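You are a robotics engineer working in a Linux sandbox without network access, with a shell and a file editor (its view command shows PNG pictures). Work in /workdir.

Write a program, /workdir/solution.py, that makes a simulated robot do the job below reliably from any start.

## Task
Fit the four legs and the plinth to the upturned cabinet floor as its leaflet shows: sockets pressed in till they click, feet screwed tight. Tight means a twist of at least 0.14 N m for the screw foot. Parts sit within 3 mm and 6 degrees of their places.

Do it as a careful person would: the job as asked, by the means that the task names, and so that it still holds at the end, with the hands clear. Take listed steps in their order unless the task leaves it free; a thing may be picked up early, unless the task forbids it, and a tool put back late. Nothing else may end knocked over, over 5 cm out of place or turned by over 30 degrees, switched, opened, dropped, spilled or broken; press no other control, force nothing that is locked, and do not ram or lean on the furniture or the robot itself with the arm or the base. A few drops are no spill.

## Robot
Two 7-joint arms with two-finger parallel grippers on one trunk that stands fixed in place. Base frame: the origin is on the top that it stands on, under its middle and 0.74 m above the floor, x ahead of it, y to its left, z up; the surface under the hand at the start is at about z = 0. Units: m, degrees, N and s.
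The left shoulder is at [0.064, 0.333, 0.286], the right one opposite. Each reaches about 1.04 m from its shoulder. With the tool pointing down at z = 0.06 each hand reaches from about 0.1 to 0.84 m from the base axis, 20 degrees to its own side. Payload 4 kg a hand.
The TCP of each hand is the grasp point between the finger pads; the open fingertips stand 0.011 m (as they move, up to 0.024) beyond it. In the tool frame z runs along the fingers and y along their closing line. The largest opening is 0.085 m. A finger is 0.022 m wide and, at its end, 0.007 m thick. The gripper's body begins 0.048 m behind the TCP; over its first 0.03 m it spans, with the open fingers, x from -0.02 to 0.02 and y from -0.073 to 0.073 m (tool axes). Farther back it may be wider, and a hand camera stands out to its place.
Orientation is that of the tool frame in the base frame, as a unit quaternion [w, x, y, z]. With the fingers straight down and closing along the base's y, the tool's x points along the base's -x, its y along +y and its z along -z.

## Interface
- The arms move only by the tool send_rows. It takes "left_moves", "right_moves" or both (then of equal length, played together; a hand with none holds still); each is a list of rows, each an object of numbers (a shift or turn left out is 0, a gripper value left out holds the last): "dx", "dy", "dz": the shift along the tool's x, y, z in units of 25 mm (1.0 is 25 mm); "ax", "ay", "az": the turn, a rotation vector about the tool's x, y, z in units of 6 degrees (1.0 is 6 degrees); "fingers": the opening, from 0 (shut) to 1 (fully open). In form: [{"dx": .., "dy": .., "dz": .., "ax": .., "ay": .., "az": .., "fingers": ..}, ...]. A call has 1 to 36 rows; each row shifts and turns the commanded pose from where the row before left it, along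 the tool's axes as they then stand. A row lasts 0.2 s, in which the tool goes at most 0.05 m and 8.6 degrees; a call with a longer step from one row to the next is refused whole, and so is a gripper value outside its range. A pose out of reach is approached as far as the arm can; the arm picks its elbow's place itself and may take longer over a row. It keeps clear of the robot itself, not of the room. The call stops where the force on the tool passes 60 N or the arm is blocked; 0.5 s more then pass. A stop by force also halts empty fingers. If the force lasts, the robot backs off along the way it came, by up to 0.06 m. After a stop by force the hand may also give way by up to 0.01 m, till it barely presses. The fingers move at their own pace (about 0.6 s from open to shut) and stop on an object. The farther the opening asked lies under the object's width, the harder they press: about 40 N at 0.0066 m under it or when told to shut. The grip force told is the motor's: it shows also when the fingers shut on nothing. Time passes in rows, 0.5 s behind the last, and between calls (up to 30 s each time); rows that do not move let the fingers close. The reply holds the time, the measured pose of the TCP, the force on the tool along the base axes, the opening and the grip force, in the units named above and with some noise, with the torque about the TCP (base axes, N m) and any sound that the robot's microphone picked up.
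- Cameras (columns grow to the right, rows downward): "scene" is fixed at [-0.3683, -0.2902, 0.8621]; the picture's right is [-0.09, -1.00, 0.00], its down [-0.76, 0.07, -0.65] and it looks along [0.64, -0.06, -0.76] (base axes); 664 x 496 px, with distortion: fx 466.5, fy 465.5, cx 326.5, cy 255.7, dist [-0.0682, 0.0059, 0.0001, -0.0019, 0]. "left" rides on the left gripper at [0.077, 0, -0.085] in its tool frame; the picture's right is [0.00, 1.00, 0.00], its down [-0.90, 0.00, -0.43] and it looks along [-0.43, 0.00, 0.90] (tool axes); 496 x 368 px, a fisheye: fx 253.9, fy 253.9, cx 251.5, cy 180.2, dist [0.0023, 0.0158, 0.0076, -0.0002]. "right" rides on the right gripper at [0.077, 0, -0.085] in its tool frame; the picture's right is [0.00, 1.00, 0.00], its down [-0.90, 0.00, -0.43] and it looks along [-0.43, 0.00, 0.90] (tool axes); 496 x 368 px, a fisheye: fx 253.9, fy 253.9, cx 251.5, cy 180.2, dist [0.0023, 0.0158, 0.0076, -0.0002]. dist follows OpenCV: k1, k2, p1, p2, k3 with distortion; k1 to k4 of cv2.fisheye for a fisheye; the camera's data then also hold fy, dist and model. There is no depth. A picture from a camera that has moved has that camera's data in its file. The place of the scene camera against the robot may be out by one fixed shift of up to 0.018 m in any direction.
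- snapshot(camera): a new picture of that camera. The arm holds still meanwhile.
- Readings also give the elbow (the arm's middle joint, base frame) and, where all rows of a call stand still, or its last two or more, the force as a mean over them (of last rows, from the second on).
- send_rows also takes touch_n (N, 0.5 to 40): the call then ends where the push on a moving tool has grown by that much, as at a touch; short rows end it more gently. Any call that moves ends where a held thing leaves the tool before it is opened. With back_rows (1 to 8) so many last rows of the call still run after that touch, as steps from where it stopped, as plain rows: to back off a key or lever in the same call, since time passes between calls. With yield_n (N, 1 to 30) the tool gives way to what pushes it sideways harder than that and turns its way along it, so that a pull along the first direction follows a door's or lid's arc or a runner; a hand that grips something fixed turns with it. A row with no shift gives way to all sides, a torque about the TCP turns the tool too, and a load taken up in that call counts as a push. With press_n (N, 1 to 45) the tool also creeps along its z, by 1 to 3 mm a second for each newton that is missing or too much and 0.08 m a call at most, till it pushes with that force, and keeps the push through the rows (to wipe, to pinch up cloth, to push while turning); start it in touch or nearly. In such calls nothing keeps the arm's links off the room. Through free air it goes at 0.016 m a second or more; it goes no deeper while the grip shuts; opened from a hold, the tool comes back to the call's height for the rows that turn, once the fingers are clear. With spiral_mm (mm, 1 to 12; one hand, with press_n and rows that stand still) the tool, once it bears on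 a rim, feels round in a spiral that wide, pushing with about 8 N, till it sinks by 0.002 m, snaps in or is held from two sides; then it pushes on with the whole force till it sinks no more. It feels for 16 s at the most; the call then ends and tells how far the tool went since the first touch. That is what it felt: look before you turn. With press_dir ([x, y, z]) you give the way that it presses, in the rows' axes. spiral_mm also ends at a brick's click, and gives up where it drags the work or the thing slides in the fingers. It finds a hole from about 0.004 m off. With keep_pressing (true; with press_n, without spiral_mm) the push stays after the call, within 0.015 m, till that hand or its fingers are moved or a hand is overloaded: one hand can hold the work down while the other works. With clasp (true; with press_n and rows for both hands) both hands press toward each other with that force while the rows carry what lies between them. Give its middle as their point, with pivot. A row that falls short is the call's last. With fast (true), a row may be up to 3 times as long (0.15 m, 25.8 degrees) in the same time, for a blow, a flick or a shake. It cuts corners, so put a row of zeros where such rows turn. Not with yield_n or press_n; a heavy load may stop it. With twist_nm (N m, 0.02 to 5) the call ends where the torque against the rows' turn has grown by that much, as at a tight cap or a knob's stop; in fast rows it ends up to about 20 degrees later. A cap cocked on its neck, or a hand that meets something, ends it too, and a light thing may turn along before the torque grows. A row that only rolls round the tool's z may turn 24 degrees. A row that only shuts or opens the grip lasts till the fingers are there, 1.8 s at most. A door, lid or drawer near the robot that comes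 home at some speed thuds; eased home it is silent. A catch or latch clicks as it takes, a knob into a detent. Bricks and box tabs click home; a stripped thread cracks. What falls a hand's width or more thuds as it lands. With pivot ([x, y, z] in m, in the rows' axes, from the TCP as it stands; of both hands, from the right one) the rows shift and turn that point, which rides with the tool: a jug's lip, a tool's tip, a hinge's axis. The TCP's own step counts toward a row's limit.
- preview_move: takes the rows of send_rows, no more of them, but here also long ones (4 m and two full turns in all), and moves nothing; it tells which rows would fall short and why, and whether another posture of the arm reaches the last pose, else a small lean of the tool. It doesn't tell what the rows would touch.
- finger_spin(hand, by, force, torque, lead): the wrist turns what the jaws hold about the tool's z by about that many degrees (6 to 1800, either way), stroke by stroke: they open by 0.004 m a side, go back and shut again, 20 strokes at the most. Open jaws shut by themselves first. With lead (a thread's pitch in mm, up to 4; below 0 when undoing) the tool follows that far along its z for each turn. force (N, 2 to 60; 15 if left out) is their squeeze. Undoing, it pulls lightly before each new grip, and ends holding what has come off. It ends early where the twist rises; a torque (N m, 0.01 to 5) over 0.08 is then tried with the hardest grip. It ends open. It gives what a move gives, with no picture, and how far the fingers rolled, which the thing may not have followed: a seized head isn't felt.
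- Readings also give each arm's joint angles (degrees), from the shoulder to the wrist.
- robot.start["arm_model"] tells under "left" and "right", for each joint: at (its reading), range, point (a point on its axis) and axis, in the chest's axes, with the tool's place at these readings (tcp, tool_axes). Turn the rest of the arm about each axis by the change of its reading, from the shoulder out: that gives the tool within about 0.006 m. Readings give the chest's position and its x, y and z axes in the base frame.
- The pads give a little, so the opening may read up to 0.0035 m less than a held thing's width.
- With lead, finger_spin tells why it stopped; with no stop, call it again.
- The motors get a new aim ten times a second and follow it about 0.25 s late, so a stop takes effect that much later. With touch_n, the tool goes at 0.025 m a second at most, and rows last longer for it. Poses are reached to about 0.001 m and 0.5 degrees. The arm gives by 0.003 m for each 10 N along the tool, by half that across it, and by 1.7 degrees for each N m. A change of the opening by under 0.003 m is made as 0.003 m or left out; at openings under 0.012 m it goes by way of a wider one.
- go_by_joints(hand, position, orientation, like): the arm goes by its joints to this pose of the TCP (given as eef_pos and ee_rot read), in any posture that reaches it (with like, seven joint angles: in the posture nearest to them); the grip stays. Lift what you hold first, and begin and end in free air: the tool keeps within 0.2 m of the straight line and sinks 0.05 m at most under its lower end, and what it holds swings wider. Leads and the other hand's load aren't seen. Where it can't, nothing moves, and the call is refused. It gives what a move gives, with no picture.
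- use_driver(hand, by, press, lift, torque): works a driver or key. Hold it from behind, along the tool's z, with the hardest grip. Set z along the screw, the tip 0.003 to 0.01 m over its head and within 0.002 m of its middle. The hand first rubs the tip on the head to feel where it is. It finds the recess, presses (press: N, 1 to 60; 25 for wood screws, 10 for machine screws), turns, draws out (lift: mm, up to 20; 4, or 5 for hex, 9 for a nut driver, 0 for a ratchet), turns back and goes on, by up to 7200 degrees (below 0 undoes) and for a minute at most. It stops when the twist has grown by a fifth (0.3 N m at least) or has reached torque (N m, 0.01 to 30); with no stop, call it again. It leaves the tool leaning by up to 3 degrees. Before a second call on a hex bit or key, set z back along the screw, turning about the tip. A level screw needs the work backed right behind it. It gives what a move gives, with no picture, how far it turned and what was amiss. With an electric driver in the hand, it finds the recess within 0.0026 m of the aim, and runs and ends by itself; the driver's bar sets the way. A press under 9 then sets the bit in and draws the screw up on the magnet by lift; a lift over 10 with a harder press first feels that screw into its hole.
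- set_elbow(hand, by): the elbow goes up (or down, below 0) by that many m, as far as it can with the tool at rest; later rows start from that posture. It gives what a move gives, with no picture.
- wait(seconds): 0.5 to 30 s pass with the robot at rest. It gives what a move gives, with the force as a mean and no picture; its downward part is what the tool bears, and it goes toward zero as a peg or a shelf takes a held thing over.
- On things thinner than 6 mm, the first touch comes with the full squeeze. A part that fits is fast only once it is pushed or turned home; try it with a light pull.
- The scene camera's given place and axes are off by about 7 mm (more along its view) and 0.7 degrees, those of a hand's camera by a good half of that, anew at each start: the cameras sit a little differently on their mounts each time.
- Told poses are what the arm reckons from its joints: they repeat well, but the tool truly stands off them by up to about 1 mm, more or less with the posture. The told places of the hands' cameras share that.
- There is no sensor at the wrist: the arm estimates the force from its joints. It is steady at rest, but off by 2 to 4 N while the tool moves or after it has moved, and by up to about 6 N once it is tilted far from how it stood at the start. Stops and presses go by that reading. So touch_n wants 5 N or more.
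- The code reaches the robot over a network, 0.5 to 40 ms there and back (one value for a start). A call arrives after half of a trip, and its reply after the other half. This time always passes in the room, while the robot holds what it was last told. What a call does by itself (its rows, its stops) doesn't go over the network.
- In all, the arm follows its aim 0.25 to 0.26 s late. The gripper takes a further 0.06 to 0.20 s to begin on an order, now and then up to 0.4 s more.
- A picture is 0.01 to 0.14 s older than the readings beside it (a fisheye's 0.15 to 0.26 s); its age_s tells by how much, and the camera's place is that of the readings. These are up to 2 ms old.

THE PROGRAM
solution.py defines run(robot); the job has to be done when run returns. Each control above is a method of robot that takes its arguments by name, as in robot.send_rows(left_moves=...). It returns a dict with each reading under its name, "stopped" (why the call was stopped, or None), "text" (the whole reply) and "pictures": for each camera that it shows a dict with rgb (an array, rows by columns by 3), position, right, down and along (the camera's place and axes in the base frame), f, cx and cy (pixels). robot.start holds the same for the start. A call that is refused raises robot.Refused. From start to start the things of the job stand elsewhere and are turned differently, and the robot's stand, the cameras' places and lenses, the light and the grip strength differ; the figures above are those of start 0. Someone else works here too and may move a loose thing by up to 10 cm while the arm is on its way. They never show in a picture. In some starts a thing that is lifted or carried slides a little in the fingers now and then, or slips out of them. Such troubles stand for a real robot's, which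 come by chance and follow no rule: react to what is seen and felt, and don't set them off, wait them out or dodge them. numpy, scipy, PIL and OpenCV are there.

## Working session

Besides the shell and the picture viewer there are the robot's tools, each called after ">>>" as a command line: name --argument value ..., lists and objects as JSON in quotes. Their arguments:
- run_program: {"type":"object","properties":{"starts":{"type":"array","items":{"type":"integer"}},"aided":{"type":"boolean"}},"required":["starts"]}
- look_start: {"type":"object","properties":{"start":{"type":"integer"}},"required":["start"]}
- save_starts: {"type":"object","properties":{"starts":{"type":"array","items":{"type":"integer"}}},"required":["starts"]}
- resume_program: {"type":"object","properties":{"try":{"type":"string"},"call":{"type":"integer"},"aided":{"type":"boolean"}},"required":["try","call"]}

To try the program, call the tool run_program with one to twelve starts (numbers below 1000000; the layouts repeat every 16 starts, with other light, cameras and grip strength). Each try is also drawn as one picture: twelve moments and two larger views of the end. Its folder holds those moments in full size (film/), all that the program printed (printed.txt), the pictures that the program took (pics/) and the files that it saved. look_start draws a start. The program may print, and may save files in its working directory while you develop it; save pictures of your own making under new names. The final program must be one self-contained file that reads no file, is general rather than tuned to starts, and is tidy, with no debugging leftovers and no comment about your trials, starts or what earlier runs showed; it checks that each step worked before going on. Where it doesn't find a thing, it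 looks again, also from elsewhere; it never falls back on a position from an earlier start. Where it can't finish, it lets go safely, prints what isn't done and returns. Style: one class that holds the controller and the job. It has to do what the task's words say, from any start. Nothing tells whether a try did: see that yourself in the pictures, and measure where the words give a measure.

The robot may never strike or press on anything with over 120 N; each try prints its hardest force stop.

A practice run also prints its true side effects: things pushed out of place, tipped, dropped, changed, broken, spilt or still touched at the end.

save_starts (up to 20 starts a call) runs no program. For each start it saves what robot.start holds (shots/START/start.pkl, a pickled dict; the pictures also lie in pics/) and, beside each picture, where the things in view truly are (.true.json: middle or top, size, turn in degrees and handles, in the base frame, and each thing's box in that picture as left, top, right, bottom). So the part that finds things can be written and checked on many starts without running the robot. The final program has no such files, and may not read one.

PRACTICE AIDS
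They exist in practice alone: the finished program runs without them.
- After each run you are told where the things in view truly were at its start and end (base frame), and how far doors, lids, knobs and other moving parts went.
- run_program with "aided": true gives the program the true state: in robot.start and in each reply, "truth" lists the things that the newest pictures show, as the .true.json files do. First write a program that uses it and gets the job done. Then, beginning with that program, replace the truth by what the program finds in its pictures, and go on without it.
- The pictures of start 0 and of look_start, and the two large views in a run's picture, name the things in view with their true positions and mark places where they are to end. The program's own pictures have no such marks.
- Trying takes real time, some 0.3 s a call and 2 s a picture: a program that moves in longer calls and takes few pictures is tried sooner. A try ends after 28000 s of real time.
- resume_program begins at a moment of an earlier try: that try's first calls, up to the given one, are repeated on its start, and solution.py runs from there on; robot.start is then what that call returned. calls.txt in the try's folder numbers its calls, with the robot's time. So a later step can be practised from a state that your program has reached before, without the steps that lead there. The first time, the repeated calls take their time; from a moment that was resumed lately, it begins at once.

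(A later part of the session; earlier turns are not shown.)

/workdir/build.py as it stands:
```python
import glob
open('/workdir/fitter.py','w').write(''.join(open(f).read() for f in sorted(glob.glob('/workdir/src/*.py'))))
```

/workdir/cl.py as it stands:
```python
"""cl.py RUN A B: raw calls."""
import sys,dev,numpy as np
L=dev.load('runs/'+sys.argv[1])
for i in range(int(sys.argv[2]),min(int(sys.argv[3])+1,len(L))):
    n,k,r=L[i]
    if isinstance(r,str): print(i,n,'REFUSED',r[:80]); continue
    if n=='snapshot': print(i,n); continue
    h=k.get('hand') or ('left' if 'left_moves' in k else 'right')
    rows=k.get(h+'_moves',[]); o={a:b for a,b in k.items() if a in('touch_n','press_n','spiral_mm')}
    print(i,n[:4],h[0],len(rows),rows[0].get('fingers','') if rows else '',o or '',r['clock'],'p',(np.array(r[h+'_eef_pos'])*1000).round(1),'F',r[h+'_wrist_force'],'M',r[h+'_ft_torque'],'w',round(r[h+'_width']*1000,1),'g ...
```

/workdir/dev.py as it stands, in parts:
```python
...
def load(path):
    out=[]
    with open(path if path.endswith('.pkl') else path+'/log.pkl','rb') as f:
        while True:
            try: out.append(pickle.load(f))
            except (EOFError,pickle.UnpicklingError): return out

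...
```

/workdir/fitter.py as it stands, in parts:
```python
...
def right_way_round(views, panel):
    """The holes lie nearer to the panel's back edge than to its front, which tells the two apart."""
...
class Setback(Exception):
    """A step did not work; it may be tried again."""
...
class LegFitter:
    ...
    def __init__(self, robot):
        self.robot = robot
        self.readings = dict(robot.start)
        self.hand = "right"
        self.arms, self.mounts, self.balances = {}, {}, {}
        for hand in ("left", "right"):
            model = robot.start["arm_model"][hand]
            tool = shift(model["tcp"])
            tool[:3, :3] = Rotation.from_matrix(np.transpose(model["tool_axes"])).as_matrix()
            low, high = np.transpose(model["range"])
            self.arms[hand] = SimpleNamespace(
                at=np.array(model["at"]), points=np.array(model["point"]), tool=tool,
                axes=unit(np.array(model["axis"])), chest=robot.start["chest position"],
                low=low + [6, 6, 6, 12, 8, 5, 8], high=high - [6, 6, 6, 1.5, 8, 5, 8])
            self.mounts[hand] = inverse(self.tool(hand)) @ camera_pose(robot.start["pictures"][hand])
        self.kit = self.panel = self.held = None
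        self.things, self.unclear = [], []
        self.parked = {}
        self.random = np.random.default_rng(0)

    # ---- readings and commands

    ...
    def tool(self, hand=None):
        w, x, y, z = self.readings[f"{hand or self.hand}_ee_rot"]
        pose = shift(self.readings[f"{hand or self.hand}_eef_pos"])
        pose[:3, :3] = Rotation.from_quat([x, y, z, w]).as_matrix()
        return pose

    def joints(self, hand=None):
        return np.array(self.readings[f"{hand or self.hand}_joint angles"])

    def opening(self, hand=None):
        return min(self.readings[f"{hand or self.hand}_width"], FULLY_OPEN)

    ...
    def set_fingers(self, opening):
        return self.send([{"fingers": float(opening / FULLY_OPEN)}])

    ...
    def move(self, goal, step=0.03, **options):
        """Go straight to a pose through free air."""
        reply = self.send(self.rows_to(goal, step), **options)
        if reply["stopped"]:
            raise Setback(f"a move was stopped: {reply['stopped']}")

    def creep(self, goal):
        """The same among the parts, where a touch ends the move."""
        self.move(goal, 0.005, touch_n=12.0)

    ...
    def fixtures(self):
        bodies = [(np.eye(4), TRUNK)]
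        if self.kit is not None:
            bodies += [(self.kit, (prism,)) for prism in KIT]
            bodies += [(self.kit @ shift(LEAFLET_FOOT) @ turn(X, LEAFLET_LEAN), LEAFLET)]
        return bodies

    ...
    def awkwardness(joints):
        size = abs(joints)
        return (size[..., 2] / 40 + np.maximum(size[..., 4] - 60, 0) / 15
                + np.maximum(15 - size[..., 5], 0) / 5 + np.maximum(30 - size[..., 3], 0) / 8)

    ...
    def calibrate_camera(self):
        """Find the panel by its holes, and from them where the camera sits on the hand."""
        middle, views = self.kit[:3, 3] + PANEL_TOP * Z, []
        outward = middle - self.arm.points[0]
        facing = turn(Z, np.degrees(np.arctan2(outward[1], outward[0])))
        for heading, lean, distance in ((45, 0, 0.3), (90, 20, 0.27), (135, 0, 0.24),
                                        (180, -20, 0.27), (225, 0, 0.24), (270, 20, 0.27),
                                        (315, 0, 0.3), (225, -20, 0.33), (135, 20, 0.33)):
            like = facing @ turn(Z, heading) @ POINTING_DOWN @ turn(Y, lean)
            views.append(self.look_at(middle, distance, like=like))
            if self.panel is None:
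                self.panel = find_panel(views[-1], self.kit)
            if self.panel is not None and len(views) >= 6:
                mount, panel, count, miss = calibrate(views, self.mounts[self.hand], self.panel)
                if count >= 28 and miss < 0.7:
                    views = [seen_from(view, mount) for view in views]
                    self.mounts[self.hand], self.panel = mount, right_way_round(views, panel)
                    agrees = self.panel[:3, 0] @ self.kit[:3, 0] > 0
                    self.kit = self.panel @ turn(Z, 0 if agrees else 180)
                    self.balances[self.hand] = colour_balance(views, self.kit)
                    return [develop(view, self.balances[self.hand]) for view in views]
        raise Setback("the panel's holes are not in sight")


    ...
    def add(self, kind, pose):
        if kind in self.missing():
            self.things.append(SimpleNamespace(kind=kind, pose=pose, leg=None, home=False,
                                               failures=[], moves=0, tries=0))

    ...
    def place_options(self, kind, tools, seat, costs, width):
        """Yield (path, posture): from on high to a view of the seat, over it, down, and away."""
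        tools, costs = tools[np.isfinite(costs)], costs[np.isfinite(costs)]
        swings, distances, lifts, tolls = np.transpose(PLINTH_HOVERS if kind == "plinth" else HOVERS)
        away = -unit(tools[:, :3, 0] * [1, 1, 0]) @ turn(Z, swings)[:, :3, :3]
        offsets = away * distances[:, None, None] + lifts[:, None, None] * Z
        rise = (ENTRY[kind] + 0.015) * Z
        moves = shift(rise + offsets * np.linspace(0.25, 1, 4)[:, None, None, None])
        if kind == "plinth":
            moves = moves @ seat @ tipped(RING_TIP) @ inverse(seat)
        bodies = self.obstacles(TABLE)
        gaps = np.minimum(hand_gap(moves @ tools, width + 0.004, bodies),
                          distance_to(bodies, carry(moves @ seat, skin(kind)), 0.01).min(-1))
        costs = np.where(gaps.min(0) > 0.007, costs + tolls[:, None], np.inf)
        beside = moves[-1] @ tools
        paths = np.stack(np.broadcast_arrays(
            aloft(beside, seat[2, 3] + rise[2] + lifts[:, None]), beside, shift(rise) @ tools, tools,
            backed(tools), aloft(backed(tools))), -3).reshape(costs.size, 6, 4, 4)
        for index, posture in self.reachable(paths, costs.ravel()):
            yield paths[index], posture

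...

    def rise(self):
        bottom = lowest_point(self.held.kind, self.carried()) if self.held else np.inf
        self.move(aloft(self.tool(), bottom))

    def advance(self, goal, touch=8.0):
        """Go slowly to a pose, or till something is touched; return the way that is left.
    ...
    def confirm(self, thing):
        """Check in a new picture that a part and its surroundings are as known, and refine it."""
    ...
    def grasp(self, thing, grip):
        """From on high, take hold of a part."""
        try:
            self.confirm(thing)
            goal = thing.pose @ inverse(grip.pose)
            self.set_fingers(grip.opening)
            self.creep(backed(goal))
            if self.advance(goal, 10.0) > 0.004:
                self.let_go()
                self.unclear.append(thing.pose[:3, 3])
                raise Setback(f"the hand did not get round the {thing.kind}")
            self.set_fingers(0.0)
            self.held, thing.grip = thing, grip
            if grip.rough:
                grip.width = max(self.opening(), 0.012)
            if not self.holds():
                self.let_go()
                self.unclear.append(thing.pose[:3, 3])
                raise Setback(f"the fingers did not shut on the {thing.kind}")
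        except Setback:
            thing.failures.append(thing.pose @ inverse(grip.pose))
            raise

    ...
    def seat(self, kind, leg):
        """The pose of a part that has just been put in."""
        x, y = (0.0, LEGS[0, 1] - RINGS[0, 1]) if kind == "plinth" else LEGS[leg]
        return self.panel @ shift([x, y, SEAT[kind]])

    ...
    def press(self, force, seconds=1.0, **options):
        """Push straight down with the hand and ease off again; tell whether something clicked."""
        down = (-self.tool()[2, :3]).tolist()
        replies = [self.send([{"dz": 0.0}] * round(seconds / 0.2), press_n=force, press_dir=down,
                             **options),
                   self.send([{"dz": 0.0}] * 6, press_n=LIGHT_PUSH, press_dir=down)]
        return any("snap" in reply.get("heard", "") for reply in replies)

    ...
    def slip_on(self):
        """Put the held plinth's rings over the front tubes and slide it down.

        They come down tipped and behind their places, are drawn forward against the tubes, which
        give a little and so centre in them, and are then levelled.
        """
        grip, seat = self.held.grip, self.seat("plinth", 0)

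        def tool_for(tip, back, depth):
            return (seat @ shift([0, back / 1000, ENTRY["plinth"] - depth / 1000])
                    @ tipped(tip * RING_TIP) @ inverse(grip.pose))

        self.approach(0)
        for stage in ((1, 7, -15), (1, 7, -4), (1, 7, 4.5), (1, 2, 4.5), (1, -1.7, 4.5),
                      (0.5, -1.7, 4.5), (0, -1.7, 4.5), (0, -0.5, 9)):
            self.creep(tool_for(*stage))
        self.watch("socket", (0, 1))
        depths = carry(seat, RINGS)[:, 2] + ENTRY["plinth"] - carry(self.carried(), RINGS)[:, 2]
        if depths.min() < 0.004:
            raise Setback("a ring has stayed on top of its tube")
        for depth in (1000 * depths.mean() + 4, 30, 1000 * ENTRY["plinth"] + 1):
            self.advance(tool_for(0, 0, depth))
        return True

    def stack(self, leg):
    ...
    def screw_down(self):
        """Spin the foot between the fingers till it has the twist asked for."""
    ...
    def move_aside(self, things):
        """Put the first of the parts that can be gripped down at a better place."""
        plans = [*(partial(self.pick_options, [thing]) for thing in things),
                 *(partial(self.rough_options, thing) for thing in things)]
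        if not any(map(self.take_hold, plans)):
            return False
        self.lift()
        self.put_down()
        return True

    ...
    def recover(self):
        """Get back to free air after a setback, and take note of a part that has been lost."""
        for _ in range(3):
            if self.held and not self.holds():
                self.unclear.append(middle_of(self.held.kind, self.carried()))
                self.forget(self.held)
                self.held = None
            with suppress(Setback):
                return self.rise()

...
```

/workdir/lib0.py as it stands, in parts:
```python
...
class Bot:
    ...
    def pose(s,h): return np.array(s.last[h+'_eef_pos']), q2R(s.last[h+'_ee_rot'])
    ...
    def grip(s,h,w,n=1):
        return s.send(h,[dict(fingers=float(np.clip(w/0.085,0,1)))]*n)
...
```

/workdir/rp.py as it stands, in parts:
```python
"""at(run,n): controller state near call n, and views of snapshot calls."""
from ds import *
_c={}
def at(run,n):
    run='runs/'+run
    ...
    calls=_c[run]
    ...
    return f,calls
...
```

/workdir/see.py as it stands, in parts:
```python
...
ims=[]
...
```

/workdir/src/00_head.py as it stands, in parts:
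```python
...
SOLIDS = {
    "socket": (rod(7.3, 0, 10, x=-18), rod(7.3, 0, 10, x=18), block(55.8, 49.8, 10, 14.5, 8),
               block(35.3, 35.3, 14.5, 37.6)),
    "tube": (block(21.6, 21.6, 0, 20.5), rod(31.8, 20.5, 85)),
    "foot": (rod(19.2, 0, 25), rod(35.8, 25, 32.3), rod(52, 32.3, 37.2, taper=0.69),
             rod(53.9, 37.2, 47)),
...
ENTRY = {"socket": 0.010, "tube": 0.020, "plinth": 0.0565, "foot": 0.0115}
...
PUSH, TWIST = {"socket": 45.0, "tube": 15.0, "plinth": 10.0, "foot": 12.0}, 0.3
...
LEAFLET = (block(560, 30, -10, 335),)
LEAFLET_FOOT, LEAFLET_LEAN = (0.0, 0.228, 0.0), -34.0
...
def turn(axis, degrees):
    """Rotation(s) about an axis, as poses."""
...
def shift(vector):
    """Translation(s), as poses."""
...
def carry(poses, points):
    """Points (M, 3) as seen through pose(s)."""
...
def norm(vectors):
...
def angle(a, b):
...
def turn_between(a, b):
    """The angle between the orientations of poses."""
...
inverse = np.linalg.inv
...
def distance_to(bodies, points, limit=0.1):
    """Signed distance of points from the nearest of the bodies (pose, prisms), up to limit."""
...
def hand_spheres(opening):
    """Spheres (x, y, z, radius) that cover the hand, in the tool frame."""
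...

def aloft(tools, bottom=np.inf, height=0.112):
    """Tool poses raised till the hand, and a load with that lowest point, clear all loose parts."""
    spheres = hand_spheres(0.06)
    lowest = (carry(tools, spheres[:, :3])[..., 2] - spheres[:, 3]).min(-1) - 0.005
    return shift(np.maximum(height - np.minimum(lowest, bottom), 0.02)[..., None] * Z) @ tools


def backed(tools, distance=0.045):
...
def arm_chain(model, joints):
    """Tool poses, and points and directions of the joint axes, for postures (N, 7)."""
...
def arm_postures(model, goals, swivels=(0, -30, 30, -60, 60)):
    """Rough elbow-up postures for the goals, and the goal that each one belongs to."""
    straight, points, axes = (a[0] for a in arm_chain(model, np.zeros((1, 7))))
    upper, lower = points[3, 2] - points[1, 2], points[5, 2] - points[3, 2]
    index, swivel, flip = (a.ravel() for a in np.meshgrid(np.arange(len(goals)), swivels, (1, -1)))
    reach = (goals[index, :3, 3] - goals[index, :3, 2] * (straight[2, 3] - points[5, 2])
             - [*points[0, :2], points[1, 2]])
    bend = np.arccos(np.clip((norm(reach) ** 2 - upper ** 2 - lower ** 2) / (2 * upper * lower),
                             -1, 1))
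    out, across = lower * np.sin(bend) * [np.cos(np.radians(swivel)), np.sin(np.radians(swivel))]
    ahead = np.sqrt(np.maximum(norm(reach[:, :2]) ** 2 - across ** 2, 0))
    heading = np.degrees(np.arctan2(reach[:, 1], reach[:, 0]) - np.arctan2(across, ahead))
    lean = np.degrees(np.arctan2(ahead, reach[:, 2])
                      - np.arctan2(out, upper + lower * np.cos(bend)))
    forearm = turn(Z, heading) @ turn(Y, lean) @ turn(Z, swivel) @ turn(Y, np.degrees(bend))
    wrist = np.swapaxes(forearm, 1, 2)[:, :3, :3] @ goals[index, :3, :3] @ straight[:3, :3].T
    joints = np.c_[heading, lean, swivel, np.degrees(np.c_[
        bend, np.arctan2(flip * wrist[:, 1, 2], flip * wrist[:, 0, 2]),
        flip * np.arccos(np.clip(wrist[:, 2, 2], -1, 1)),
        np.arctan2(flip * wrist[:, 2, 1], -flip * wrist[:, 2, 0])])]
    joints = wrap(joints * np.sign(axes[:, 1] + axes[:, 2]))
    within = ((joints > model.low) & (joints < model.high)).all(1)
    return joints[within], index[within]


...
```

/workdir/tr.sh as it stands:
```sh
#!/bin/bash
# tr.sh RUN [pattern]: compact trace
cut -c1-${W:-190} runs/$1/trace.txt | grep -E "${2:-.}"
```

```bash
cd /workdir; python3 cl.py 020_start102 484 492 | cut -c1-200; echo; python3 cl.py 020_start102 125 128 | cut -c1-200;  echo; python3 cl.py 020_start107 93 97 | cut -c1-200; for r in runs/019_* runs/020_*; do echo $r $(grep -A4 -E "watch" $r/trace.txt | grep -E "advance ->" | grep -E "w1[12]\." | awk '{printf "%s %s %s %s | ", $5,$6,$7,$8}'); done | cut -c1-220
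```

```text
484 go_b l 0   798.2 p [319.9 480.  320.5] F [1.6, -0.4, 2.3] M [0.17, 0.42, -0.07] w 53.2 g 0.1  
485 send r 1  {'touch_n': 8.0} 804.3 p [ 354.1 -412.4  138.6] F [0.6, 2.1, -2.1] M [-0.31, -0.01, -0.03] w 12.0 g 42.1  
486 send r 4  {'touch_n': 8.0} 805.6 p [ 354.4 -413.1  121.9] F [0.6, 0.0, -0.1] M [-0.03, -0.08, 0.04] w 12.0 g 41.7  
487 send r 6  {'touch_n': 8.0} 806.6 p [ 354.6 -413.2  121.7] F [-0.4, 0.3, -3.0] M [0.13, -0.03, -0.01] w 12.0 g 42.2  in row 2 (right hand): the force on the tool changed by as muc
488 send r 6  {'touch_n': 8.0} 807.6 p [ 354.7 -412.8  121.5] F [0.7, 1.5, -2.2] M [0.01, 0.02, -0.04] w 12.0 g 41.5  in row 2 (right hand): the force on the tool changed by as muc
489 send r 1 0.4423529411764705  808.7 p [ 354.7 -412.8  121.5] F [0.8, 1.4, -0.1] M [-0.02, 0.03, -0.05] w 37.2 g 0.0  
490 send r 4   810.0 p [ 354.4 -413.3  167.1] F [-1.1, 1.9, -0.9] M [-0.26, -0.2, -0.16] w 37.2 g 0.0  
491 send r 1   810.8 p [ 355.1 -412.9  186.6] F [0.8, 0.6, -0.1] M [-0.05, 0.14, -0.17] w 37.2 g 0.0  
492 wait r 0   811.8 p [ 355.1 -413.   186.2] F [0.8, 0.7, 0.0] M [-0.07, 0.14, -0.15] w 37.2 g 0.2  

125 send r 1 0.6270588235294117  213.6 p [ 433.2 -589.9  136.6] F [1.2, 1.6, -0.3] M [-0.09, 0.17, -0.11] w 52.8 g 0.0  
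126 send r 11  {'touch_n': 12.0} 216.3 p [ 433.5 -590.1   84.7] F [1.1, 2.3, -0.3] M [-0.35, 0.18, -0.03] w 52.8 g 0.2  
127 send r 9  {'touch_n': 10.0} 218.7 p [ 433.4 -590.3   44.9] F [2.0, 1.3, 7.5] M [0.04, 0.66, -0.15] w 53.2 g 0.9  
128 send r 4   220.0 p [ 432.  -589.8   85.4] F [0.7, 2.0, 0.3] M [-0.22, 0.1, -0.13] w 52.8 g 0.1  

93 send r 1 0.6270588235294117  164.6 p [130.6  38.3 137.3] F [0.0, -0.7, -0.1] M [0.17, 0.09, 0.01] w 53.2 g 0.0  
94 send r 11  {'touch_n': 12.0} 167.3 p [131.5  38.7  86.9] F [-0.5, -0.1, 0.9] M [-0.1, -0.08, 0.17] w 53.2 g 0.0  
95 send r 10  {'touch_n': 10.0} 170.0 p [123.9  37.5  52.3] F [-1.6, -0.7, 2.0] M [-0.03, -0.18, 0.08] w 53.2 g 0.1  in row 10 (right hand): the force on the tool changed by as mu
96 send r 3  {'touch_n': 10.0} 171.1 p [124.4  37.3  52.7] F [-1.9, -0.6, 2.6] M [0.02, -0.06, 0.09] w 53.6 g 1.0  in row 3 (right hand): the force on the tool changed by as muc
97 send r 4   172.4 p [132.9  39.7  97. ] F [-0.7, -0.5, -2.0] M [-0.08, 0.08, 0.02] w 53.2 g 0.0  
runs/019_start0 0.001068 F[-0.2, -1.8, -0.8] | 0.001054 F[0.1, -1.1, -1.4] | 0.0007328 F[-0.8, 0.4, 1.3] |
runs/019_start1 0.0004865 F[-0.2, 1.0, -0.6] | 0.001525 F[-0.9, 1.4, -1.6] | 0.001028 F[0.3, 0.2, 2.6] |
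runs/019_start10 0.0008676 F[-1.4, -1.1, -2.6] | 0.0005774 F[-0.9, -1.6, -3.2] | 0.0005864 F[-1.1, -1.1, -0.7] |
runs/019_start12 0.0006766 F[0.1, 0.4, -1.0] | 0.0009998 F[-0.9, 0.6, -0.8] | 0.001034 F[-1.1, -1.3, 2.6] |
runs/019_start13 0.0005199 F[1.3, 0.0, -3.2] | 0.0004584 F[-0.7, -0.2, -0.6] | 0.001657 F[0.5, -0.2, 1.6] |
runs/019_start14 0.0004676 F[-0.3, -0.5, -1.4] | 0.0001712 F[-0.2, 0.9, -1.5] | 0.001392 F[1.0, -0.6, 3.3] |
runs/019_start15 0.0009552 F[-0.6, 0.0, -0.8] | 0.0006589 F[-0.4, -0.6, -0.6] | 0.001163 F[-1.1, 0.2, 2.8] |
runs/019_start2 0.0005703 F[-0.4, 2.1, -2.1] | 0.0005726 F[-1.7, 1.3, -2.2] | 0.001006 F[-0.3, -1.0, 0.2] |
runs/019_start4 0.0008928 F[0.5, 0.2, -1.3] | 0.0006831 F[-0.2, 0.1, -2.1] | 0.001304 F[0.0, 0.8, 0.5] |
runs/019_start7 0.0008599 F[-2.7, -0.6, -2.5] | 0.0002072 F[-2.4, 1.5, -0.2] | 0.002043 F[-2.3, 0.1, 3.0] |
runs/019_start8
runs/019_start9 0.0008692 F[-2.1, -1.1, -2.8] | 0.001254 F[-2.7, 0.0, -2.3] | 0.001225 F[-1.9, 0.9, 1.6] |
runs/020_start100
runs/020_start101 0.0007047 F[-0.8, -1.6, -1.2] | 0.0004654 F[-0.4, -0.7, -1.8] | 0.001197 F[-1.2, 0.2, -0.5] |
runs/020_start102 0.0004691 F[0.6, 2.1, -2.1] | 0.0009824 F[0.6, 0.0, -0.1] | 0.02797 F[0.7, 1.5, -2.2] |
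runs/020_start103
runs/020_start104 0.0002653 F[-0.3, -0.4, -1.7] | 0.0002897 F[0.1, 1.2, -1.4] | 0.001479 F[1.0, 1.0, -2.6] |
runs/020_start105
runs/020_start106 0.0002131 F[1.4, -1.6, -0.8] | 0.0006361 F[2.1, -1.6, -1.5] | 0.0009298 F[1.7, -1.1, 3.0] |
runs/020_start107
runs/020_start108 0.0002814 F[-2.3, -0.5, -0.4] | 0.0003005 F[-0.8, 0.6, -0.6] | 0.00123 F[-0.9, -0.8, 2.2] |
runs/020_start109 0.000845 F[0.9, 2.0, -0.8] | 0.0009814 F[0.2, 2.0, -1.5] | 0.0009526 F[-0.3, 1.2, 0.1] |
```

```bash
cd /workdir; cat > t29.py <<'E'
from rp import *
np.set_printoptions(precision=3,suppress=True,linewidth=170)
for run,n in (('020_start102',127),('020_start107',96)):
    f,calls=at(run,n); f.hand='right'; f.held=None
    T=f.tool(); print(run,T[:3],f.joints())
    sp=hand_spheres(round(f.opening(),3)); c=carry(T,sp[:,:3])
    for name,b in [('trunk',f.fixtures()[:1]),('kit',f.fixtures()[1:])]+[(t.kind+str(t.pose[:3,3]),[(t.pose,SOLIDS[t.kind])]) for t in f.things]:
        d=distance_to(b,c)-sp[:,3]
        if d.min()<0.02: print('  ',name,d.min().round(4),sp[d.argmin()])
    for t in f.truth:
        if norm(np.array(t['centre'])[:2]-T[:2,3])<0.13: print('  T',t['name'],t['centre'],t['tilt'])
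E
python3 t29.py; python3 see.py 020_start102 124 ; cp v/a.png v/b.png; python3 see.py 020_start107 92; python3 -c "
import cv2,numpy as np
cv2.imwrite('v/a.png',np.hstack([cv2.imread('v/b.png'),cv2.imread('v/a.png')]))"
```

```text
020_start102 [[-0.247 -0.969  0.003  0.433]
 [-0.969  0.247 -0.    -0.59 ]
 [-0.    -0.003 -1.     0.045]] [-33.8  39.8   1.9 104.2  -2.2  35.9 -67.3]
   socket[ 0.433 -0.59  -0.   ] 0.0082 [-0.007  0.03   0.017  0.004]
  T leg socket [0.379, -0.56, 0.019] 24
020_start107 [[-0.943 -0.277 -0.183  0.124]
 [-0.274  0.961 -0.042  0.037]
 [ 0.187  0.011 -0.982  0.053]] [ 67.9  35.5  -6.  114.8 -10.   35.7 131.6]
   trunk 0.0169 [ 0.084  0.    -0.097  0.026]
   socket[ 0.121  0.036 -0.   ] 0.0085 [-0.007 -0.03   0.017  0.004]
  T leg tube [0.213, -0.025, 0.052] 0
  T leg socket [0.126, 0.093, 0.019] 0
```

View /workdir/v/a.png

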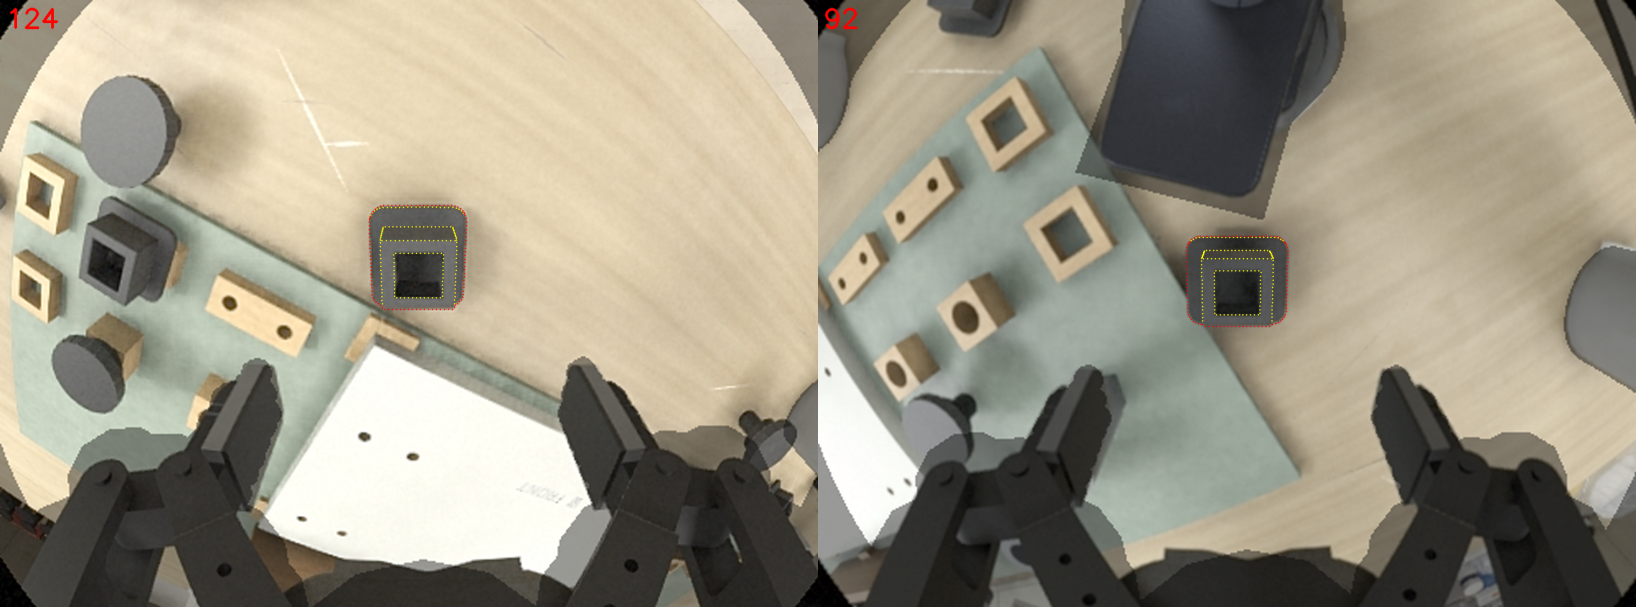

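```bash
cd /workdir; cat > t30.py <<'E'
from rp import *
np.set_printoptions(precision=3,suppress=True,linewidth=170)
f,calls=at('020_start100',0)
q=None;c=0;msgs=Counter();held=False
for n,(nm,k,r) in enumerate(calls):
    if isinstance(r,str):
        msgs[r[:400]]+=1
        if c<6 or c%15==0:
            f.readings.update(last); path=np.linspace(q,k['like'],30); T=arm_chain(f.arms['right'],path)[0]
            print(n,q.round(),np.round(k['like']),'tilt',angle(T[:,:3,2],-Z)[[0,7,15,22,29]].round(),'turn',turn_between(T[0],T[-1]).round())
        c+=1
    elif 'right_joint angles' in r:
        q0=q; q=np.array(r['right_joint angles']); last=r
        if q0 is not None and q0[5]*q[5]<0: print(n,nm,'flip',q0.round(),q.round(),r['right_width'])
print(msgs)
E
python3 t30.py; W=150 ./tr.sh 020_start100 | awk '$1>=150' | head -50
```

```text
209 go_by_joints flip [ 8. 24.  4. 96. -8. 45.  4.] [-19.  40.   2. 124. -29. -42.   5.] 0.0853
218 go_by_joints flip [-20.  42.   4. 118. -30. -38.   7.] [-23.  22.  19. 115. -27.  12.  38.] 0.0359
239 go_by_joints flip [-92.  25. -46. 124.  48.  15.  56.] [-96.  29.  -0. 139. 101. -64. -14.] 0.0853
250 [-96.  12. -10. 132. 106. -65. -40.] [-19.  27.  -1. 113.  55.  68.  43.] tilt [63. 48. 38. 38. 50.] turn 123.0
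251 [-96.  12. -10. 132. 106. -65. -40.] [-72.  26. -22. 114.  70.  12.   5.] tilt [63. 56. 49. 43. 36.] turn 60.0
253 [-44.  16.  13. 119. 144. -15. -66.] [  3.  38.  30. 117.  46.  47.  46.] tilt [33. 41. 45. 47. 50.] turn 68.0
254 [-44.  16.  13. 119. 144. -15. -66.] [-68.  24.   1. 102.  44.  41. -38.] tilt [33. 47. 53. 48. 35.] turn 99.0
255 [-44.  16.  13. 119. 144. -15. -66.] [-88.  19. -34.  96.  35.  49. -31.] tilt [33. 50. 56. 47. 29.] turn 93.0
256 [-44.  16.  13. 119. 144. -15. -66.] [-105.   25.  -52.  100.   35.   41.  -37.] tilt [33. 47. 50. 41. 27.] turn 99.0
267 [-40.  14.  18. 117. 148. -19. -70.] [ -3.  44.  30. 101.  29.  62.  50.] tilt [33. 47. 54. 53. 50.] turn 66.0
284 [-34.  11.  24. 113. 156. -26. -79.] [-39.  30.  -3.  97.  98.  35. -24.] tilt [33. 47. 59. 64. 64.] turn 38.0
301 [-30.   8.  28. 109. 163. -33. -85.] [-32.  22.   2. 111. 107.  19. -22.] tilt [33. 43. 52. 56. 56.] turn 31.0
318 [-28.   5.  29. 103. 167. -40. -90.] [-32.  29.  14.  85.  91.  29. -25.] tilt [33. 51. 67. 75. 74.] turn 48.0
336 [  9.  24.  60. 105. 109. -11. -31.] [  3.  38.  30. 117.  46.  47.  46.] tilt [57. 59. 56. 52. 50.] turn 67.0
355 go_by_joints flip [ 11.  57.  68. 126.  32. -44.  23.] [-21.  -1.   9. 105.   0.  76.  30.] 0.0533
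Counter({'it found no way there; nothing moved': 88})
  164 #90    grasp socket<[467.1, -634.2, 0.0] tilt0.7 yaw57.8> grip(lean 10 h43 o53) right
  165 #92     confirm ->  q[0.88] err[ 0.2 -0.3 -0.1] tilt 0.6/0 yaw -0.2
  171 #95     advance 10 -> 0.001357 F[0.2, -2.0, 0.8] M[0.08, -0.04, 0.1] w53.3 z42.6 
  175 #98   fit socket 1 
  179 #101   measure_grip q0.70 moved [-0.8  0.2  4.4] rot [-0.1  6.7  0. ] err[ 0.3 -0.3  0.2] tilt 6.8/8 yaw -0.1
  182 #104   measure_grip q0.63 moved [-0.1  0.   0.2] rot [-0.   0.2  0. ] err[ 1.1 -0.1 -0.4] tilt 0.3/1 yaw -0.4
  186 #107   measure_grip q0.61 moved [0.1 0.  0. ] rot [-0.   0.2 -0. ] err[ 1.  -0.1  0.1] tilt 0.4/1 yaw 0.2
  186 #107   offset_of [0.5 0.  0. ] [0.61]
  194 #113   advance -> 0.006398 F[0.4, -1.9, -0.2] M[0.02, 0.04, 0.03] w35.9 z70.1 the force on the
  198 #115   press 45 2 -> True F[1.0, -4.4, 3.5] M[0.42, 0.22, 0.11] w35.9 z61.1 
  202 #120   sits -> True q[0.83] err[ 0.5 -0.6 -0.4] tilt 0.6/0 yaw -0.1 off[ 0.9  0.3 -0.3]
  202 #120  fit socket 0 
  208 #122   grasp socket<[555.6, -688.5, 0.1] tilt0.5 yaw123.3> grip(lean -0 h40 o53) right
  209 #124    confirm ->  q[0.78] err[0.1 0.3 0.1] tilt 0.3/0 yaw 0.4
  215 #127    advance 10 -> 0.0007055 F[2.0, -2.4, 0.6] M[0.26, 0.38, 0.14] w53.3 z40.6 
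  219 #130  fit socket 0 
  220 #131   !! INJECT drop ('socket', 2, 'go_by_joints', 1, 0.5) <[549.2, -596.0, 113.7] tilt0.3 yaw129.8>
  224 #134   go_by_joints  z153.8
  224 #134  !! fit a move was stopped: the held thing left the tool q []
  224 #134  recover 
  224 #135  fit socket 0 
  224 #135   search_near [0.5492, -0.596, 0.1324] 
  241 #148    take_stock -> [] missing []
  246 #149   grasp socket<[141.0, -26.9, 10.5] tilt23.6 yaw146.6> grip(lean -0 h40 o53) right
  247 #151    confirm ->  q[0.76] err[ 0.3 -0.  -0.8] tilt 24.0/24 yaw -0.3
  254 #154    advance 10 -> 0.0006423 F[0.8, -1.6, 0.4] M[0.24, 0.08, 0.04] w53.3 z47.1 
  258 #157  fit socket 0 
  264 #161   measure_grip q0.74 moved [-0.7  0.2  3.1] rot [-0.  -0.5  0. ] err[-1.5  0.7 -0.9] tilt 0.7/0 yaw -0.1
  269 #164   measure_grip q0.70 moved [ 0.1  0.  -0.1] rot [-0.  -0.1  0. ] err[-1.1  0.4 -0.8] tilt 0.5/0 yaw -0.1
  269 #164   offset_of [-0.2  0.5  0. ] [0.7]
  277 #170   advance -> 0.006741 F[0.2, -1.5, 0.7] M[0.1, 0.04, 0.11] w35.9 z66.0 the force on the
  281 #172   press 45 2 -> True F[-1.6, -0.7, 4.1] M[0.05, -0.14, 0.15] w35.9 z58.0 
  285 #177   sits -> True q[0.8] err[-0.1  0.4 -0.7] tilt 0.5/0 yaw -0.2 off[ 0.6  0.5 -0.5]
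  285 #177  fit socket 3 
  290 #179   grasp socket<[89.8, -232.5, 0.2] tilt0.3 yaw134.3> grip(lean -30 h42 o53) right
  291 #181    confirm ->  q[0.87] err[-0.6 -0.3 -0.2] tilt 0.4/0 yaw 0.2
  297 #184    advance 10 -> 0.0003843 F[1.3, -0.7, 0.0] M[-0.06, 0.29, 0.02] w53.3 z41.2 
  301 #187  fit socket 3 
  304 #190   measure_grip q0.72 moved [-1.   0.2 -0.2] rot [-0.1  0.1  0.1] err[-0.6 -0.7  0.6] tilt 0.3/0 yaw -0.2
  309 #193   measure_grip q0.73 moved [ 0.3  0.1 -0.6] rot [-0.   0.1  0. ] err[-0.4 -0.7  0.3] tilt 0.4/0 yaw -0.2
  309 #193   offset_of [ 0.7 -0.2  0. ] [0.7]
  317 #199   advance -> 0.006661 F[-0.5, -1.1, -0.4] M[0.02, 0.07, 0.06] w35.9 z63.2 the force on the
  321 #201   press 45 2 -> True F[-0.2, -1.9, 4.5] M[-0.16, 0.45, 0.13] w35.9 z57.5 
  325 #206   sits -> True q[0.94] err[ 0.4  0.2 -0. ] tilt 0.3/0 yaw -0.1 off[ 0.3 -0.2  0.1]
  325 #206  fit socket 2 
  334 #209   grasp socket<[625.6, -682.3, 51.4] tilt33.1 yaw-44.6> grip(lean -90 h31 o53) right
  335 #211    confirm ->  q[0.65] err[ 0.3  0.5 -0.4] tilt 147.0/147 yaw -0.1
  342 #214    advance 10 -> 0.0004978 F[2.1, -2.1, 0.9] M[0.45, 0.19, -0.01] w53.3 z32.4 
  346 #217   put_down 
  359 #221    advance 6 -> 0.01399 F[0.9, -2.3, 0.8] M[0.29, 0.0, 0.22] w35.9 z35.3 the force on the
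```

```bash
cd /workdir; cat t25.py; cat > t31.py <<'E'
from ds import *
np.set_printoptions(precision=0,suppress=True,linewidth=170)
H=pickle.load(open('v/hops.pkl','rb')); print(len(H),H[0])
E
python3 t31.py
```

```text
import dev,numpy as np,glob,pickle
from fitter import *
class R: Refused=Exception
rows=[]
for run in sorted(glob.glob('runs/01[89]_start*')+glob.glob('runs/020_start*')):
    calls=dev.load(run); r=R(); r.start=calls[0][2]; f=LegFitter(r); rd={}
    for n,(nm,k,r) in enumerate(calls):
        if nm=='go_by_joints':
            h=k['hand']; rows.append(dict(run=run[5:],n=n,hand=h,a=np.array(rd[h+'_joint angles']),b=np.array(k['like']),arm=f.arms[h],ok=not isinstance(r,str),w=rd[h+'_width'],g=rd[h+'_gripper_force'],end=None if isinstance(r,str) else np.array(r[h+'_joint angles']),dt=None if isinstance(r,str) else r['clock']-rd['clock'],stop=None if isinstance(r,str) else r['stopped']))
        if not isinstance(r,str): rd.update(r)
pickle.dump(rows,open('v/hops.pkl','wb'))
4370 {'run': '018_start0', 'n': 3, 'hand': 'right', 'a': array([ -16.,   18.,   24.,   82.,   -7.,   82., -140.]), 'b': array([ -30.,   -1.,    0.,  105.,   -0.,   76., -135.]), 'arm': namespace(at=array([ -17.,   21.,   23.,   93.,   -9.,   69., -138.]), points=array([[ 0., -0., -0.],
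       [ 0., -0.,  0.],
       [ 0., -0.,  0.],
       [ 0., -0.,  0.],
       [ 0., -1.,  0.],
       [ 0., -1.,  0.],
       [ 0., -1.,  0.]]), tool=array([[-1.,  0., -0.,  0.],
       [ 0.,  1., -0., -1.],
       [ 0., -0., -1., -0.],
       [ 0.,  0.,  0.,  1.]]), axes=array([[ 0.,  0.,  1.],
       [ 0.,  1.,  0.],
       [-0.,  0., -1.],
       [ 1.,  1., -0.],
       [-1.,  1.,  0.],
       [ 1.,  1., -0.],
       [ 0.,  0.,  1.]]), chest=[0.0001, -0.0, 0.2858], low=array([-169., -120., -169.,   14., -167., -112., -167.]), high=array([169., 120., 169., 144., 167., 112., 167.])), 'ok': True, 'w': 0.0851, 'g': 0.0, 'end': array([ -27.,   -1.,    3.,  105.,    0.,   76., -135.]), 'dt': 2.4, 'stop': None}
```

```bash
cd /workdir; cat > t31.py <<'E'
from ds import *
np.set_printoptions(precision=0,suppress=True,linewidth=170)
H=pickle.load(open('v/hops.pkl','rb'))
seen=set()
for h in H:
    a,b=h['a'],h['b']
    if a[5]*b[5]<0 and h['g']>15:
        key=(h['run'],tuple(a.round()),h['ok'])
        if key in seen: continue
        seen.add(key); s=a[5]/(a[5]-b[5])
        print(h['run'],h['n'],h['ok'],a,b,'q5 at cross',round(a[4]+s*(b[4]-a[4])), h['end'] if h['ok'] else '')
neg=[h for h in H if h['b'][5]<0 and h['ok']]
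print(len(neg),'hops to q6<0;',Counter((h['run'],h['hand']) for h in neg))
print('q5 of q6>0 goals',np.percentile([abs(h['b'][4]) for h in H if h['b'][5]>0 and h['ok']],[50,90,99,100]))
E
python3 t31.py
```

```text
018_start6 178 False [  65.   39.  -40.  100. -108.  -63.  -59.] [  47.    9.   -0.  135.  -31.   21. -120.] q5 at cross -50 
018_start6 182 False [ 45.  22. -32. 116. -69. -19. -91.] [  21.   12.  -30.  134.  -14.   19. -137.] q5 at cross -41 
020_start100 218 True [-20.  42.   4. 118. -30. -38.   7.] [-23.  22.  19. 115. -28.  12.  39.] q5 at cross -28 [-23.  22.  19. 115. -27.  12.  38.]
020_start100 250 False [-96.  12. -10. 132. 106. -65. -40.] [-19.  27.  -1. 113.  55.  68.  43.] q5 at cross 81 
020_start100 253 False [-44.  16.  13. 119. 144. -15. -66.] [  3.  38.  30. 117.  46.  47.  46.] q5 at cross 120 
020_start100 260 False [-40.  14.  18. 117. 148. -19. -70.] [-31.  26.   9. 107.  90.  27. -10.] q5 at cross 124 
020_start100 269 False [-36.  12.  22. 115. 152. -22. -75.] [-29.  25.  11. 106.  92.  25. -12.] q5 at cross 124 
020_start100 278 False [-34.  11.  24. 113. 156. -26. -79.] [-27.  24.  13. 105.  93.  23. -13.] q5 at cross 123 
020_start100 287 False [-32.   9.  26. 111. 160. -30. -82.] [-26.  24.  14. 104.  94.  21. -15.] q5 at cross 121 
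020_start100 296 False [-30.   8.  28. 109. 163. -33. -85.] [-25.  23.  16. 103.  95.  19. -16.] q5 at cross 119 
020_start100 305 False [-29.   6.  28. 106. 165. -36. -88.] [-24.  23.  17. 101.  95.  17. -16.] q5 at cross 117 
020_start100 314 False [-28.   5.  29. 103. 167. -40. -90.] [-23.  22.  18. 100.  94.  15. -16.] q5 at cross 114 
020_start100 323 False [-28.   4.  29. 100. 168. -44. -91.] [-22.  22.  19.  98.  94.  13. -15.] q5 at cross 110 
020_start100 325 False [  0.  22.  47. 107.  96.  -4. -16.] [-18.  35.   0. 116.  59.  61.  32.] q5 at cross 94 
020_start100 333 False [  9.  24.  60. 105. 109. -11. -31.] [-18.  35.   0. 116.  59.  61.  32.] q5 at cross 101 
020_start100 342 False [ 14.  25.  68. 103. 115. -16. -38.] [-18.  35.   0. 116.  59.  61.  32.] q5 at cross 103 
020_start101 356 True [-24.  23.  31.  87. -12.  65. -40.] [ 24.  28.  44. 118. -40. -25. -10.] q5 at cross -32 [ 24.  28.  44. 118. -40. -25. -10.]
020_start108 327 False [-63.   8.  -7. 118. -23.  53.   2.] [ 37.  30.  -0. 131. -89. -68.  21.] q5 at cross -52 
020_start108 329 False [ 46.  25.  78. 117. -48.  38.  -3.] [ 59.  42.  31. 133. -86. -49.   9.] q5 at cross -65 
020_start108 332 True [ 72.  46.  91. 120. -54.  27.  -9.] [ 78.  60.  61. 133. -83. -21.  -1.] q5 at cross -71 [ 77.  59.  60. 133. -84. -21.   1.]
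31 hops to q6<0; Counter({('020_start100', 'right'): 6, ('018_start13', 'right'): 5, ('018_start6', 'left'): 5, ('020_start103', 'left'): 5, ('020_start101', 'right'): 3, ('020_start102', 'left'): 3, ('020_start108', 'right'): 2, ('018_start14', 'right'): 1, ('019_start12', 'left'): 1})
q5 of q6>0 goals [ 11.  30.  57. 107.]
```

```bash
cd /workdir; cat > t31.py <<'E'
from ds import *
from scipy.spatial.transform import Slerp
np.set_printoptions(precision=0,suppress=True,linewidth=170)
H=pickle.load(open('v/hops.pkl','rb'))
def track(h):
    a,b=h['a'],h['b']; T=arm_chain(h['arm'],np.array([a,b]))[0]; s=np.linspace(0,1,40)
    G=shift(np.linspace(T[0,:3,3],T[1,:3,3],40)); G[:,:3,:3]=Slerp([0,1],Rotation.from_matrix(T[:,:3,:3]))(s).as_matrix()
    J=arm_chain(h['arm'],np.linspace(a,b,40))[0]
    return turn_between(J,G).max(), norm((J-G)[:,:3,3]).max()*1000, abs(a-b).max(), (angle(J[:,:3,2],-Z).max()-angle(T[:,:3,2],-Z).max())
ok=np.array([track(h) for h in H if h['ok'] and h['g']>15]); no=np.array([track(h) for h in H if not h['ok']])
print(len(ok),np.percentile(ok,[50,90,99,100],axis=0)); print(len(no),np.percentile(no,[0,10,50,100],axis=0))
E
python3 t31.py
```

```text
614 [[  1.  22.  39.   0.]
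 [  6. 110.  88.   0.]
 [176. 153. 164.   3.]
 [177. 166. 306.   6.]]
95 [[  5.  40.  50.   0.]
 [ 10.  59.  60.   0.]
 [ 15.  86.  74.   1.]
 [ 34. 170. 133.  23.]]
```

```bash
cd /workdir; W=150 ./tr.sh 020_start100 | awk '$1>=330' | grep -v "search_near\|take_stock\|recover" | head -24; cat t21.py; grep -h "grasp [a-z]*<" runs/019_*/trace.txt runs/020_*/trace.txt | grep -oE "grasp [a-z]+<.*tilt[0-9.]+" | awk '{split($2,a,"<"); t=substr($NF,5); if (t>10) print a[1], int(t/10)*10}' | sort | uniq -c
```

```text
  334 #209   grasp socket<[625.6, -682.3, 51.4] tilt33.1 yaw-44.6> grip(lean -90 h31 o53) right
  335 #211    confirm ->  q[0.65] err[ 0.3  0.5 -0.4] tilt 147.0/147 yaw -0.1
  342 #214    advance 10 -> 0.0004978 F[2.1, -2.1, 0.9] M[0.45, 0.19, -0.01] w53.3 z32.4 
  346 #217   put_down 
  359 #221    advance 6 -> 0.01399 F[0.9, -2.3, 0.8] M[0.29, 0.0, 0.22] w35.9 z35.3 the force on the
  362 #224  fit socket 2 
  387 #240   grasp socket<[389.9, -601.7, 31.1] tilt67.2 yaw-0.1> grip(lean -50 h41 o53) right
  388 #242    confirm ->  q[0.76] err[-1.5  0.1  1.4] tilt 113.2/113 yaw -0.2
  396 #245    advance 10 -> 0.0008422 F[2.1, -2.3, 0.7] M[0.2, 0.02, 0.38] w53.3 z23.8 
  400 #248   put_down 
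  409 #258   !! put_down there is no clear way for the arm q []
  411 #259  put_down 
  411 #267  !! put_down there is no clear way for the arm q []
  413 #268  put_down 
  413 #276  !! put_down there is no clear way for the arm q []
  415 #277  put_down 
  415 #285  !! put_down there is no clear way for the arm q []
  416 #286  put_down 
  416 #294  !! put_down there is no clear way for the arm q []
  418 #295  put_down 
  418 #303  !! put_down there is no clear way for the arm q []
  420 #304  put_down 
  420 #312  !! put_down there is no clear way for the arm q []
  422 #313  put_down 
import rp,sys,dev,time
from fitter import *
for run,n in (('019_start0',323),('019_start13',346)):
    f,_=rp.at(run,n)
    f.held.grip=f.held.grip
    thing=f.held; thing.pose=f.carried(); f.parked['right']=f.joints(); f.held=None; f.hand='left'
    print(dev.brief(thing.pose), f.joints('right'), dev.brief(f.tool('right')))
    f.follow=lambda r:print('  route',len(r),dev.brief(arm_chain(f.arm,r[-1][None])[0][0])); f.picture=lambda:None
    for d in (.2,.25,.3,.35):
        t=time.time()
        try: f.look_at(thing.pose[:3,3]-.01*Z,d,without=[thing])
        except Setback as e: print(' ',e)
        print(d,round(time.time()-t,1))
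      1 foot 0
      3 foot 20
      2 foot 40
      1 foot 50
      7 foot 60
      1 foot 70
      4 plinth 0
      1 plinth 60
      7 plinth 70
      2 socket 0
      8 socket 20
      1 socket 30
      2 socket 40
      2 socket 60
     20 tube 80
      1 tube 90
```

```bash
cd /workdir; cp -r src src_ctx7_a; python3 - <<'E'
import re
def sub(path,old,new,count=1):
    s=open(path).read(); assert s.count(old)>=1,(path,old); assert count!=1 or s.count(old)==1,(path,old,s.count(old)); open(path,'w').write(s.replace(old,new))
H,R,S,P,D,J=['src/'+n+'.py' for n in ('00_head','20_robot','25_search','30_plan','40_handle','50_job')]
# wrist never flips
sub(H,'''    index, swivel, flip = (a.ravel() for a in np.meshgrid(np.arange(len(goals)), swivels, (1, -1)))
''','''    index, swivel = (a.ravel() for a in np.meshgrid(np.arange(len(goals)), swivels))
''')
sub(H,'''    joints = np.c_[heading, lean, swivel, np.degrees(np.c_[
        bend, np.arctan2(flip * wrist[:, 1, 2], flip * wrist[:, 0, 2]),
        flip * np.arccos(np.clip(wrist[:, 2, 2], -1, 1)),
        np.arctan2(flip * wrist[:, 2, 1], -flip * wrist[:, 2, 0])])]
''','''    joints = np.c_[heading, lean, swivel, np.degrees(np.c_[
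        bend, np.arctan2(wrist[:, 1, 2], wrist[:, 0, 2]), np.arccos(np.clip(wrist[:, 2, 2], -1, 1)),
        np.arctan2(wrist[:, 2, 1], -wrist[:, 2, 0])])]
''')
sub(R,'''            low, high = np.transpose(model["range"])
''','''            low, high = np.transpose(model["range"])
            low[5] = 0  # The wrist keeps bent to one side: with a load it can't be flipped over.
''')
sub(R,'low=low + [6, 6, 6, 12, 8, 5, 8]','low=low + [6, 6, 6, 12, 8, 8, 8]')
sub(R,'np.maximum(15 - size[..., 5], 0) / 5','np.maximum(20 - size[..., 5], 0) / 4')
# leaflet on either side until the panel's front is known
sub(R,'''            bodies += [(self.kit @ shift(LEAFLET_FOOT) @ turn(X, LEAFLET_LEAN), LEAFLET)]
''','''            # Till a camera has told the kit's front from its back, the leaflet may be on either side.
            bodies += [(way @ shift(LEAFLET_FOOT) @ turn(X, LEAFLET_LEAN), LEAFLET)
                       for way in self.kit @ turn(Z, [0] if self.balances else [0, 180])]
''')
sub(R,'''                    self.mounts[self.hand], self.panel = mount, right_way_round(views, panel)
                    agrees = self.panel[:3, 0] @ self.kit[:3, 0] > 0
                    self.kit = self.panel @ turn(Z, 0 if agrees else 180)
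''','''                    self.mounts[self.hand] = mount
                    self.kit = self.panel = right_way_round(views, panel)
''')
sub(R,'''            raise Setback(f"a move was stopped: {reply['stopped']}")

    def creep''','''            raise Setback(f"a move was stopped: {reply['stopped']}")
        if norm((goal - self.tool())[:3, 3]) > 0.008 or turn_between(goal, self.tool()) > 4:
            raise Setback("a move has fallen short")

    def creep''')
sub(H,'''def aloft(tools, bottom=np.inf, height=0.112):''','''def aloft(tools, bottom=np.inf, least=0.02, height=0.112):''')
sub(H,'np.minimum(lowest, bottom), 0.02)','np.minimum(lowest, bottom), least)')
sub(D,'''    def rise(self):
''','''    def rise(self, least=0.02):
''')
sub(D,'self.move(aloft(self.tool(), bottom))','self.move(aloft(self.tool(), bottom, least))')
sub(J,'return self.rise()','return self.rise(0.0)')
sub(J,'''                 *(partial(self.rough_options, thing) for thing in things)]''','''                 *(partial(self.rough_options, thing) for thing in things if thing.kind != "plinth")]''')
sub(D,'''            goal = thing.pose @ inverse(grip.pose)
            self.set_fingers(grip.opening)
            self.creep(backed(goal))
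            if self.advance(goal, 10.0) > 0.004:
''','''            self.set_fingers(grip.opening)
            self.creep(backed(thing.pose @ inverse(grip.pose)))
            if not thing.failures:
                self.confirm(thing)
            if self.advance(thing.pose @ inverse(grip.pose), 10.0) > 0.004:
''')
sub(J,'''        for depth in (1000 * depths.mean() + 4, 30, 1000 * ENTRY["plinth"] + 1):
            self.advance(tool_for(0, 0, depth))
        return True
''','''        return self.slide_down()

    def slide_down(self):
        """Level the held plinth and take it down its tubes, feeling round where a ring catches."""
        goal = self.seat("plinth", 0) @ inverse(self.held.grip.pose)
        for _ in range(3):
            self.advance(shift(max(self.tool()[2, 3] - goal[2, 3] - 0.004, 0.002) * Z) @ goal, 15.0)
            if self.advance(shift(-0.001 * Z) @ goal) < 0.004:
                return True
            self.press(PUSH["plinth"], spiral_mm=2)
        return False
''')
sub(J,'''        self.held = None
        if kind == "foot":
            self.screw_down()
        else:
            self.press(PUSH[kind], 3.0)
''','''        if kind == "plinth":
            self.slide_down()
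        self.held = None
        if kind == "foot":
            self.screw_down()
        else:
            self.press(PUSH[kind], 3.0)
''')
E
python3 build.py; python3 cl.py 020_start101 1 12 | cut -c1-120 | head -5; grep -h "spiral" -r runs/019_*/trace.txt runs/020_*/trace.txt | cut -c1-250 | head
```

```text
1 send l 1   0.8 p [541.6 -42.7 337.6] F [0.5, 0.2, 0.2] M [-0.01, 0.07, -0.01] w 85.3 g 0.0  
2 send r 2   1.7 p [ 419.1 -571.7  330.3] F [-0.4, -0.7, -0.9] M [0.09, 0.02, -0.12] w 85.3 g 0.1  
3 go_b r 0   4.2 p [ 319.9 -479.3  320.3] F [0.0, -0.8, -0.5] M [0.13, -0.04, -0.06] w 85.3 g 0.0  
4 go_b l 0   5.9 p [ 458.6 -203.1  217.7] F [3.0, 1.3, 0.0] M [-0.16, 0.57, 0.05] w 85.3 g 0.0  
5 wait r 0   6.9 p [ 319.9 -480.   320.1] F [0.0, -0.8, -0.7] M [0.13, -0.04, -0.05] w 85.3 g 0.0  
```

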